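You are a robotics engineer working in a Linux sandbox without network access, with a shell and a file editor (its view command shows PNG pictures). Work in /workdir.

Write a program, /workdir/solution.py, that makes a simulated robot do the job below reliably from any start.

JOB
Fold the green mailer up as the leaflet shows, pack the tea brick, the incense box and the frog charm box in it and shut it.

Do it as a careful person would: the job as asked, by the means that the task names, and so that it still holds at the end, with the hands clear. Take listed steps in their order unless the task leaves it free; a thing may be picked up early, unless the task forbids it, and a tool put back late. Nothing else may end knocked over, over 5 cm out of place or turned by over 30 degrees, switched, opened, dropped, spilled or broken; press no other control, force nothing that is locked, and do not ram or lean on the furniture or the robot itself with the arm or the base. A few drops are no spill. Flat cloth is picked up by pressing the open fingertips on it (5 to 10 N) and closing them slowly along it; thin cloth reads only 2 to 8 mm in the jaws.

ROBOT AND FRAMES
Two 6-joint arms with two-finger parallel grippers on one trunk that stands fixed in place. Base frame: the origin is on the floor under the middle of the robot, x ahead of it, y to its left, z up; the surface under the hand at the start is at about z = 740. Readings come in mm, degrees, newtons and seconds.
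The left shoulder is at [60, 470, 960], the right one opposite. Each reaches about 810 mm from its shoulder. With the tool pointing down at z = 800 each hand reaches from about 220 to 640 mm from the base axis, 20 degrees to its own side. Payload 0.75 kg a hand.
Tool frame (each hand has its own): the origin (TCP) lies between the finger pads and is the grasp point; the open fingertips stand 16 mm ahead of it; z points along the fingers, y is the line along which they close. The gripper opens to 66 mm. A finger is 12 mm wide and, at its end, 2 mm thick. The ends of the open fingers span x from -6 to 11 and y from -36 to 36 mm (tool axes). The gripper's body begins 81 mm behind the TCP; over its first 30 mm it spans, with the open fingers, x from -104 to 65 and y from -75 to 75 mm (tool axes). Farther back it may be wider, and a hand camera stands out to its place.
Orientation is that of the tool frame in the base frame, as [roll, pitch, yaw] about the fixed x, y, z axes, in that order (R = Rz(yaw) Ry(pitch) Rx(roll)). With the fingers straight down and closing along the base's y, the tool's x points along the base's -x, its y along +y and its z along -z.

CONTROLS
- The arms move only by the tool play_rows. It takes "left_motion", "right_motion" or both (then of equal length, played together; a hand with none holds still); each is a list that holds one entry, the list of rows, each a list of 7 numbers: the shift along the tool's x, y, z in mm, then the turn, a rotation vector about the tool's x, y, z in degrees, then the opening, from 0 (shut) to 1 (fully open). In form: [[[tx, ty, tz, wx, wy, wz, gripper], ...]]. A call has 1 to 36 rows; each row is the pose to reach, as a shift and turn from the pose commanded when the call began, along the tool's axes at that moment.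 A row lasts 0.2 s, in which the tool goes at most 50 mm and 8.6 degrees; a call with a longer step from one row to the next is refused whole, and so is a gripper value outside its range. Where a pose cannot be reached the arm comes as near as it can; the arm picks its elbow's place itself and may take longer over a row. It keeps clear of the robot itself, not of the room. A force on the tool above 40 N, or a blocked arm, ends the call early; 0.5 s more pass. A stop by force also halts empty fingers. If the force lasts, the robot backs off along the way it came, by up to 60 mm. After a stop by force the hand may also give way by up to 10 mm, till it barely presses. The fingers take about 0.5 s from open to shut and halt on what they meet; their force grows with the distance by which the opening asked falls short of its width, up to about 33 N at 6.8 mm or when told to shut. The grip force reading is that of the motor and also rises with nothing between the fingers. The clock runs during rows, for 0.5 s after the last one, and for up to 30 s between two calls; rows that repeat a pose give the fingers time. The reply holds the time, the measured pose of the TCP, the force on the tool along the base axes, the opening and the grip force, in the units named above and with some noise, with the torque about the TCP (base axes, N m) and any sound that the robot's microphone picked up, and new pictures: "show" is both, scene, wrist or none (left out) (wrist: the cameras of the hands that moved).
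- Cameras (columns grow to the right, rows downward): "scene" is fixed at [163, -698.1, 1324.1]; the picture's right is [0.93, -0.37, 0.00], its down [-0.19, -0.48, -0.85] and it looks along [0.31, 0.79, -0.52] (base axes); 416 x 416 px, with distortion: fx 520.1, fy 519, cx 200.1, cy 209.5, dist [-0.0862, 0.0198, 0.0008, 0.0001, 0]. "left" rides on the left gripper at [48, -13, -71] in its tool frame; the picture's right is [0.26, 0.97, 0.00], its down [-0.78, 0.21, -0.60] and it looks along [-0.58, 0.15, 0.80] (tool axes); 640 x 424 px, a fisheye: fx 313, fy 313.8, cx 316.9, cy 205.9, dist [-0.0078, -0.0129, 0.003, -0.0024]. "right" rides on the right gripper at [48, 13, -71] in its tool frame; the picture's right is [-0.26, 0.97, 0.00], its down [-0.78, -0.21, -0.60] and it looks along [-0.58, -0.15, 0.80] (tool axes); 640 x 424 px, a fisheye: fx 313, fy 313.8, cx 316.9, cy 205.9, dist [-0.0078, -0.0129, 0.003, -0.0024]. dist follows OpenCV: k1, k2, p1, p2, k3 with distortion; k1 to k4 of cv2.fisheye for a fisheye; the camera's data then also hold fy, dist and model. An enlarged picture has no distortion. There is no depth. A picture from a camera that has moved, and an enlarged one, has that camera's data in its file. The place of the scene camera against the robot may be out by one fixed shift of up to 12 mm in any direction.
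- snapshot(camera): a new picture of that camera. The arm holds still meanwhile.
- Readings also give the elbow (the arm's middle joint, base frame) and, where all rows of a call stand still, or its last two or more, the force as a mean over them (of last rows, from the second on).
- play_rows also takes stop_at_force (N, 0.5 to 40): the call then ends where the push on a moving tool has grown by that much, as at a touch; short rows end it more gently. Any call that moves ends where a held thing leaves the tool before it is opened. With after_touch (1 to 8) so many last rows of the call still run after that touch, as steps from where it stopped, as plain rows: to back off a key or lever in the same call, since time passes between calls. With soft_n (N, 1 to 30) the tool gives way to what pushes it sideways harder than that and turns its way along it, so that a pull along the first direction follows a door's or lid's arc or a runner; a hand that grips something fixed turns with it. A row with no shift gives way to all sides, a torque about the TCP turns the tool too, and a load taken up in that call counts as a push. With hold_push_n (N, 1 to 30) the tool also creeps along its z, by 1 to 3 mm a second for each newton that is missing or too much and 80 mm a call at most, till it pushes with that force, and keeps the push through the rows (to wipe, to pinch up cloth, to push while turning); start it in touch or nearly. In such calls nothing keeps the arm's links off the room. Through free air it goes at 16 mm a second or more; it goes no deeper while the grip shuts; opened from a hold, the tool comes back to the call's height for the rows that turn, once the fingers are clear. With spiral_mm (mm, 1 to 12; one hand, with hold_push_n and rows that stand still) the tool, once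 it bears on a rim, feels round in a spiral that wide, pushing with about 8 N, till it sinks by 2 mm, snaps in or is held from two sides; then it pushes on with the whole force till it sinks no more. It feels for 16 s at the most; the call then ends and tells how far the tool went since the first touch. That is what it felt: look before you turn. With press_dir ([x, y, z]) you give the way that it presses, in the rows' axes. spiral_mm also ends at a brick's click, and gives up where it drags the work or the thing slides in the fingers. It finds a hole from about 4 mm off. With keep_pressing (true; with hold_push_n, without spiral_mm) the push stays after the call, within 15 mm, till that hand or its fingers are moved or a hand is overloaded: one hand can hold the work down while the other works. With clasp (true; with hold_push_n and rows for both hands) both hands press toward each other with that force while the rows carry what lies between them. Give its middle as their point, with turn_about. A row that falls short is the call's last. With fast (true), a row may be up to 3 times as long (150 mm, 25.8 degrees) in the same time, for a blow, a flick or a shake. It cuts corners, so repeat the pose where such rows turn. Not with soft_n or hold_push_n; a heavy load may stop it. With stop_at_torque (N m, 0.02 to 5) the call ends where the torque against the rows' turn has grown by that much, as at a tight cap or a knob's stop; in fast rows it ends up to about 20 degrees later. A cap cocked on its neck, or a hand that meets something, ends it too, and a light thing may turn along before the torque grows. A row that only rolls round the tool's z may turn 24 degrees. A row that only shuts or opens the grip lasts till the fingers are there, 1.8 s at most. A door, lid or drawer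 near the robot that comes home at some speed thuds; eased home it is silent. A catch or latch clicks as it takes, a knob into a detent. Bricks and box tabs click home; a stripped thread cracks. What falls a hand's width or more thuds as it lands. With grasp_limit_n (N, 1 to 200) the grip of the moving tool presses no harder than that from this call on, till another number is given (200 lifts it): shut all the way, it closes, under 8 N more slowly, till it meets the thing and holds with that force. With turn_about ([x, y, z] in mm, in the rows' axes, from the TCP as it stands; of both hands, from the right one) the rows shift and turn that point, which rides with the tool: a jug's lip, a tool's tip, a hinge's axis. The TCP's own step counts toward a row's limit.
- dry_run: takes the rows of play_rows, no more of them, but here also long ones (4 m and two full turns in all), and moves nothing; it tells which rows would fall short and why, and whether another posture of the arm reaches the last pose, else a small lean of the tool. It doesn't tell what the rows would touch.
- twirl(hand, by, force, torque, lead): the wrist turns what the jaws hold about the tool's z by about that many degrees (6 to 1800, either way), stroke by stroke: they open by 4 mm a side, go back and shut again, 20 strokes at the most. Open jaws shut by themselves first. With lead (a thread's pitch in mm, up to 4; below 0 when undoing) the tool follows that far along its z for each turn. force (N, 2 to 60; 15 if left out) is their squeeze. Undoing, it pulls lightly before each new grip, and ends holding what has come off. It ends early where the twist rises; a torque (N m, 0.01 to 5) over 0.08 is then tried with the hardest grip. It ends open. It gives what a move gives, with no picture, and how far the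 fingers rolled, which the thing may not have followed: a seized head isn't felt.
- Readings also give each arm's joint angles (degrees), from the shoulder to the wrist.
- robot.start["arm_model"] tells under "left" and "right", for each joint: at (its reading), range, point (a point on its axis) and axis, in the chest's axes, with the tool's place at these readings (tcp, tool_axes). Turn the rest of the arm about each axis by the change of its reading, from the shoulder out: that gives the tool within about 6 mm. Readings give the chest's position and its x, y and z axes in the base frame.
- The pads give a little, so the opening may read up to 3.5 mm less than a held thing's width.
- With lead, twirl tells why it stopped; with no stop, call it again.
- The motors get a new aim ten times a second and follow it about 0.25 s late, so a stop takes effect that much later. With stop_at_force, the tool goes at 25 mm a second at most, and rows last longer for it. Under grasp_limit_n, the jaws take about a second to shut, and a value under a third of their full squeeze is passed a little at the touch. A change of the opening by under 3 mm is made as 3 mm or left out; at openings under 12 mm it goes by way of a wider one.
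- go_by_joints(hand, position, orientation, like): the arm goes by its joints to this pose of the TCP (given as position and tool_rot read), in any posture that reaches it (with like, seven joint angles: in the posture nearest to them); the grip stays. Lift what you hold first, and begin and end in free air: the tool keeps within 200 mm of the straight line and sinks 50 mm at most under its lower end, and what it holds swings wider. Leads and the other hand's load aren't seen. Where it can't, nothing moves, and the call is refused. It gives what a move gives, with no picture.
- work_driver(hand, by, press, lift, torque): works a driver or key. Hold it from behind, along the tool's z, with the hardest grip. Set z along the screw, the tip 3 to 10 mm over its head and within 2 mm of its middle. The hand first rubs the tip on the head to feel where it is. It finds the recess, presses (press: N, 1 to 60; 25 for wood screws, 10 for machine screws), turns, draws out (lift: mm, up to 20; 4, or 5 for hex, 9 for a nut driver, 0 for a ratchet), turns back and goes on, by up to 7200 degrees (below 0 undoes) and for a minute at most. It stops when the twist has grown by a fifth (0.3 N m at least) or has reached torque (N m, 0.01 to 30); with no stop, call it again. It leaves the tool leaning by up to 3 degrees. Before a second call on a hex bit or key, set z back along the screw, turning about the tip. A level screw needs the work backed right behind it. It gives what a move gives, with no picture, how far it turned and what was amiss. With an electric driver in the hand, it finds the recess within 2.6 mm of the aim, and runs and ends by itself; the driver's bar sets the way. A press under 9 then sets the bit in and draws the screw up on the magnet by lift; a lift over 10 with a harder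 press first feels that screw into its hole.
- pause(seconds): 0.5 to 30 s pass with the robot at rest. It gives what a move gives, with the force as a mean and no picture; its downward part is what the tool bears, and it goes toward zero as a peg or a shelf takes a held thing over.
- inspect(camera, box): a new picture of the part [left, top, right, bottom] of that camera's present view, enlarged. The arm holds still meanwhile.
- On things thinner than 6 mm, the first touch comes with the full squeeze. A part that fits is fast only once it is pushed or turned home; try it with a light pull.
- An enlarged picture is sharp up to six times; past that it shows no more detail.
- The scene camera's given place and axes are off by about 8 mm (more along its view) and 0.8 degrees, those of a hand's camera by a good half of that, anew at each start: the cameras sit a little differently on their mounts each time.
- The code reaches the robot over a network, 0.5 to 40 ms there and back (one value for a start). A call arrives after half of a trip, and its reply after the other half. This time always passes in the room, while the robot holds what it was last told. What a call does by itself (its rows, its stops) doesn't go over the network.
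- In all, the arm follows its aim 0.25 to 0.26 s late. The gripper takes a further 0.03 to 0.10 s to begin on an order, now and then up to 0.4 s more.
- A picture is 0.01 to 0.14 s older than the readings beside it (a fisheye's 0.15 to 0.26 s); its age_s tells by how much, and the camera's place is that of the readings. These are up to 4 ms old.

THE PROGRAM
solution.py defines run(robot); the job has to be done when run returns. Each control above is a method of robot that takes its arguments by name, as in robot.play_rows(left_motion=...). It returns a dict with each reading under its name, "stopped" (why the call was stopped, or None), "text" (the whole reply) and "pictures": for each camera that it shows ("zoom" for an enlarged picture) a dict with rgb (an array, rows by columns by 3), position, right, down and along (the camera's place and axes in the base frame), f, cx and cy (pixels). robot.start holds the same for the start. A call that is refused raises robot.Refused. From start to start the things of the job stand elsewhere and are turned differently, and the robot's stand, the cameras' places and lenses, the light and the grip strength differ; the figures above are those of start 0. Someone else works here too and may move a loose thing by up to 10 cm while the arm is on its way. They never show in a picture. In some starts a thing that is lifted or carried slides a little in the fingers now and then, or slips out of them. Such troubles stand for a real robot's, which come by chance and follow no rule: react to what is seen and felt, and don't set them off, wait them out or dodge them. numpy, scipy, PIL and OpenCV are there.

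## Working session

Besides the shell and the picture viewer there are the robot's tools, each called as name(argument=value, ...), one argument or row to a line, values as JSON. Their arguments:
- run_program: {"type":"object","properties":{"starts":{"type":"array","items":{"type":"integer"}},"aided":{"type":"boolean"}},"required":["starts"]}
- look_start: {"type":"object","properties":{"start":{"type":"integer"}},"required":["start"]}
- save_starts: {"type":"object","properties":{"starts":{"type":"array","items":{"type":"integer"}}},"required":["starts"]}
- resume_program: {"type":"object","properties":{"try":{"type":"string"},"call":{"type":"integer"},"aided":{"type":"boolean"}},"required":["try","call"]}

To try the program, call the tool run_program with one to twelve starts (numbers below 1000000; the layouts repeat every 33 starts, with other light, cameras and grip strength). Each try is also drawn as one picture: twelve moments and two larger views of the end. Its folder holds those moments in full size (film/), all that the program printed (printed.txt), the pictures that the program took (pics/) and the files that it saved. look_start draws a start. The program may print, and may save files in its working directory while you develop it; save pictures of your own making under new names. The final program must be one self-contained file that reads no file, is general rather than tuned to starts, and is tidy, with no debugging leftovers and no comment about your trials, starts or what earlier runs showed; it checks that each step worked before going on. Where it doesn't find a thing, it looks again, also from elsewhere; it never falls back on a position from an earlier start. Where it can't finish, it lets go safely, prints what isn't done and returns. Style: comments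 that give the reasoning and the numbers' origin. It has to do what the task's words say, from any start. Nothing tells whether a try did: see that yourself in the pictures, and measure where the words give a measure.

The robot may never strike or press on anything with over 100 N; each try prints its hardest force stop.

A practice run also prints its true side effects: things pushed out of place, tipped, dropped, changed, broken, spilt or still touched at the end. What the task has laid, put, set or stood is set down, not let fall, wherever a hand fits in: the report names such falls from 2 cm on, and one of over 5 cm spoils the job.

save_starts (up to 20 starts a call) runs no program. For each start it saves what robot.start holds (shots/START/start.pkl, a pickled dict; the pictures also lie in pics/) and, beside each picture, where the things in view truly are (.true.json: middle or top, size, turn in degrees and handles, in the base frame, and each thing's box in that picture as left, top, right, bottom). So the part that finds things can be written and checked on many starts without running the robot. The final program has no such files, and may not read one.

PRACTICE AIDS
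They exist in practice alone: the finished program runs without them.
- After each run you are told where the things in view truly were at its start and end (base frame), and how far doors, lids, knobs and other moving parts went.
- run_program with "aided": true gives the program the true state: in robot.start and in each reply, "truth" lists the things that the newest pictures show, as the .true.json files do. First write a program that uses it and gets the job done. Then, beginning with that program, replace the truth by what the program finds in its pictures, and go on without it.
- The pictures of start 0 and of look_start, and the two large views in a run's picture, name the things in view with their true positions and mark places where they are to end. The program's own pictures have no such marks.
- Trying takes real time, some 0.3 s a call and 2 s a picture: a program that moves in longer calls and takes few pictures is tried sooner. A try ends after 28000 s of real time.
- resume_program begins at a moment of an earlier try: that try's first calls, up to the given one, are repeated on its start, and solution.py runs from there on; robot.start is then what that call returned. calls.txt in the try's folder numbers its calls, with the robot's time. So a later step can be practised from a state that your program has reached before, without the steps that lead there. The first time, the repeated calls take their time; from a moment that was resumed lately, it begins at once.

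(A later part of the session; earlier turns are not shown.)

resume_program(
  try="110_start64",
  call=731,
  aided=true,
)

```text
start 64: the program ran to its end; ended at 2980 s after 279 calls; force stops 0; side effects: none; picture: runs/111_start64/film.png
truly, at the start (base frame, mm): green mailer middle [263.0, -39.0, 741.0], turned -94.0 degrees; tea brick middle [399.0, 332.0, 748.0], turned -1.0 degrees; green mailer inside top [267.0, -39.0, 743.0], turned -94.0 degrees; incense box middle [431.0, -293.0, 748.0], turned -68.0 degrees; frog charm box middle [527.0, -231.0, 748.0], turned 134.0 degrees; green mailer right lid wing middle [422.0, -151.0, 741.0], turned to 0.0 degrees (shut 90.0, open 0.0); green mailer right back ear middle [338.0, -151.0, 741.0], turned to 0.0 degrees (shut 90.0, open 0.0); green mailer right wall top middle [253.0, -197.0, 741.0], turned to -0.0 degrees (shut 90.0, open 0.0); green mailer right inner wall middle [251.0, -233.0, 741.0], turned to -0.0 degrees (shut 90.0, open 0.0); green mailer right outer wall middle [255.0, -161.0, 741.0], turned to -0.0 degrees (shut 90.0, open 0.0); green mailer lid middle [429.0, -49.0, 741.0], turned to -0.0 degrees (shut 90.0, open 0.0); green mailer back wall middle [347.0, -44.0, 741.0], turned to -0.0 degrees (shut 90.0, open 0.0); green mailer left outer wall middle [270.0, 83.0, 741.0], turned to -0.0 degrees (shut 90.0, open 0.0); green mailer tuck flap middle [507.0, -54.0, 741.0], turned to -0.0 degrees (shut 90.0, open 0.0); green mailer left back ear middle [352.0, 63.0, 741.0], turned to 0.0 degrees (shut 90.0, open 0.0); green mailer left wall top middle [273.0, 120.0, 741.0], turned to -0.0 degrees (shut 90.0, open 0.0)
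truly, at the end (base frame, mm): green mailer middle [330.0, 1.0, 741.0], turned -89.0 degrees; tea brick middle [332.0, 27.0, 751.0], turned -177.0 degrees; green mailer inside top [334.0, 2.0, 743.0], turned -89.0 degrees; incense box middle [329.0, -27.0, 751.0], turned 2.0 degrees; frog charm box middle [331.0, 21.0, 768.0], turned -178.0 degrees; green mailer right lid wing middle [357.0, -79.0, 857.0], turned to 80.9 degrees (shut 90.0, open 0.0); green mailer left lid wing middle [355.0, 86.0, 857.0], turned to 73.3 degrees (shut 90.0, open 0.0); green mailer right wall top middle [331.0, -84.0, 808.0], turned to 93.4 degrees (shut 90.0, open 0.0); green mailer left wall top middle [329.0, 87.0, 808.0], turned to 93.6 degrees (shut 90.0, open 0.0); green mailer tuck flap middle [351.0, 2.0, 910.0], turned to 82.0 degrees (shut 90.0, open 0.0); green mailer right outer wall middle [332.0, -87.0, 775.0], turned to 89.6 degrees (shut 90.0, open 0.0); green mailer right inner wall middle [331.0, -80.0, 775.0], turned to 86.0 degrees (shut 90.0, open 0.0); green mailer left outer wall middle [329.0, 90.0, 775.0], turned to 89.6 degrees (shut 90.0, open 0.0); green mailer right front ear middle [303.0, -84.0, 774.0], turned to 89.4 degrees (shut 90.0, open 0.0); green mailer left inner wall middle [329.0, 83.0, 775.0], turned to 85.8 degrees (shut 90.0, open 0.0); green mailer lid middle [380.0, 2.0, 857.0], turned to -0.4 degrees (shut 90.0, open 0.0)
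truly, parts that move: green mailer right lid wing turns from 90 (shut) to 0 (open) degrees: 0 at the start, -1.3 to 169.3 on the way, 80.9 at the end; green mailer right back ear turns from 90 (shut) to 0 (open) degrees: 0 at the start, -31.9 to 171.8 on the way, 89.4 at the end; green mailer right wall top turns from 90 (shut) to 0 (open) degrees: -0 at the start, -0.3 to 99.2 on the way, 93.4 at the end; green mailer right inner wall turns from 90 (shut) to 0 (open) degrees: -0 at the start, -0 to 111.4 on the way, 86 at the end; green mailer right outer wall turns from 90 (shut) to 0 (open) degrees: -0 at the start, -0.1 to 90.4 on the way, 89.6 at the end; green mailer lid turns from 90 (shut) to 0 (open) degrees: -0 at the start, -2 to 10.9 on the way, -0.4 at the end; green mailer back wall turns from 90 (shut) to 0 (open) degrees: -0 at the start, -0 to 150 on the way, 90.3 at the end; green mailer left outer wall turns from 90 (shut) to 0 (open) degrees: -0 at the start, -0 to 90.5 on the way, 89.6 at the end
FAIL 904 Trouble('shutting the lid')
```

resume_program(
  try="110_start64",
  call=625,
  aided=true,
)

```text
start 64: the program ran to its end; ended at 2293 s after 153 calls; force stops 0; side effects: none; picture: runs/112_start64/film.png
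truly, at the start (base frame, mm): green mailer middle [263.0, -39.0, 741.0], turned -94.0 degrees; tea brick middle [399.0, 332.0, 748.0], turned -1.0 degrees; green mailer inside top [267.0, -39.0, 743.0], turned -94.0 degrees; incense box middle [431.0, -293.0, 748.0], turned -68.0 degrees; frog charm box middle [527.0, -231.0, 748.0], turned 134.0 degrees; green mailer right lid wing middle [422.0, -151.0, 741.0], turned to 0.0 degrees (shut 90.0, open 0.0); green mailer right back ear middle [338.0, -151.0, 741.0], turned to 0.0 degrees (shut 90.0, open 0.0); green mailer right wall top middle [253.0, -197.0, 741.0], turned to -0.0 degrees (shut 90.0, open 0.0); green mailer right inner wall middle [251.0, -233.0, 741.0], turned to -0.0 degrees (shut 90.0, open 0.0); green mailer right outer wall middle [255.0, -161.0, 741.0], turned to -0.0 degrees (shut 90.0, open 0.0); green mailer lid middle [429.0, -49.0, 741.0], turned to -0.0 degrees (shut 90.0, open 0.0); green mailer back wall middle [347.0, -44.0, 741.0], turned to -0.0 degrees (shut 90.0, open 0.0); green mailer left outer wall middle [270.0, 83.0, 741.0], turned to -0.0 degrees (shut 90.0, open 0.0); green mailer tuck flap middle [507.0, -54.0, 741.0], turned to -0.0 degrees (shut 90.0, open 0.0); green mailer left back ear middle [352.0, 63.0, 741.0], turned to 0.0 degrees (shut 90.0, open 0.0); green mailer left wall top middle [273.0, 120.0, 741.0], turned to -0.0 degrees (shut 90.0, open 0.0)
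truly, at the end (base frame, mm): green mailer right wall top middle [406.0, -83.0, 808.0], turned to 92.1 degrees (shut 90.0, open 0.0); green mailer left wall top middle [400.0, 87.0, 808.0], turned to 93.9 degrees (shut 90.0, open 0.0); green mailer right outer wall middle [406.0, -87.0, 775.0], turned to 89.6 degrees (shut 90.0, open 0.0); green mailer right lid wing middle [408.0, -74.0, 782.0], turned to 91.5 degrees (shut 90.0, open 0.0); green mailer left outer wall middle [400.0, 90.0, 775.0], turned to 89.6 degrees (shut 90.0, open 0.0); green mailer right inner wall middle [406.0, -80.0, 776.0], turned to 87.3 degrees (shut 90.0, open 0.0); green mailer left lid wing middle [402.0, 78.0, 782.0], turned to 91.8 degrees (shut 90.0, open 0.0); green mailer left inner wall middle [400.0, 83.0, 775.0], turned to 85.4 degrees (shut 90.0, open 0.0); green mailer lid middle [403.0, 2.0, 806.0], turned to 91.5 degrees (shut 90.0, open 0.0); green mailer front wall middle [352.0, 0.0, 775.0], turned to 89.2 degrees (shut 90.0, open 0.0); green mailer tuck flap middle [355.0, 0.0, 774.0], turned to 88.1 degrees (shut 90.0, open 0.0); green mailer back wall middle [453.0, 4.0, 775.0], turned to 91.1 degrees (shut 90.0, open 0.0); small teal cup middle [400.0, -450.0, 759.0], turned -90.0 degrees; small yellow cup middle [310.0, -450.0, 759.0], turned -90.0 degrees; small white cup middle [490.0, -450.0, 759.0], turned -90.0 degrees; stepped side middle [425.0, -540.0, 811.0], turned -90.0 degrees
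truly, parts that move: green mailer right lid wing turns from 90 (shut) to 0 (open) degrees: 0 at the start, 0 to 169.4 on the way, 91.5 at the end; green mailer right back ear turns from 90 (shut) to 0 (open) degrees: 0 at the start, -31.9 to 171.8 on the way, 89.5 at the end; green mailer right wall top turns from 90 (shut) to 0 (open) degrees: -0 at the start, -0.3 to 99.2 on the way, 92.1 at the end; green mailer right inner wall turns from 90 (shut) to 0 (open) degrees: -0 at the start, -0 to 111.4 on the way, 87.3 at the end; green mailer right outer wall turns from 90 (shut) to 0 (open) degrees: -0 at the start, -0.1 to 90.4 on the way, 89.6 at the end; green mailer lid turns from 90 (shut) to 0 (open) degrees: -0 at the start, -2.3 to 91.5 on the way, 91.5 at the end; green mailer back wall turns from 90 (shut) to 0 (open) degrees: -0 at the start, -0 to 150 on the way, 91.1 at the end; green mailer left outer wall turns from 90 (shut) to 0 (open) degrees: -0 at the start, -0 to 90.5 on the way, 89.6 at the end
END 778 2293.4
```

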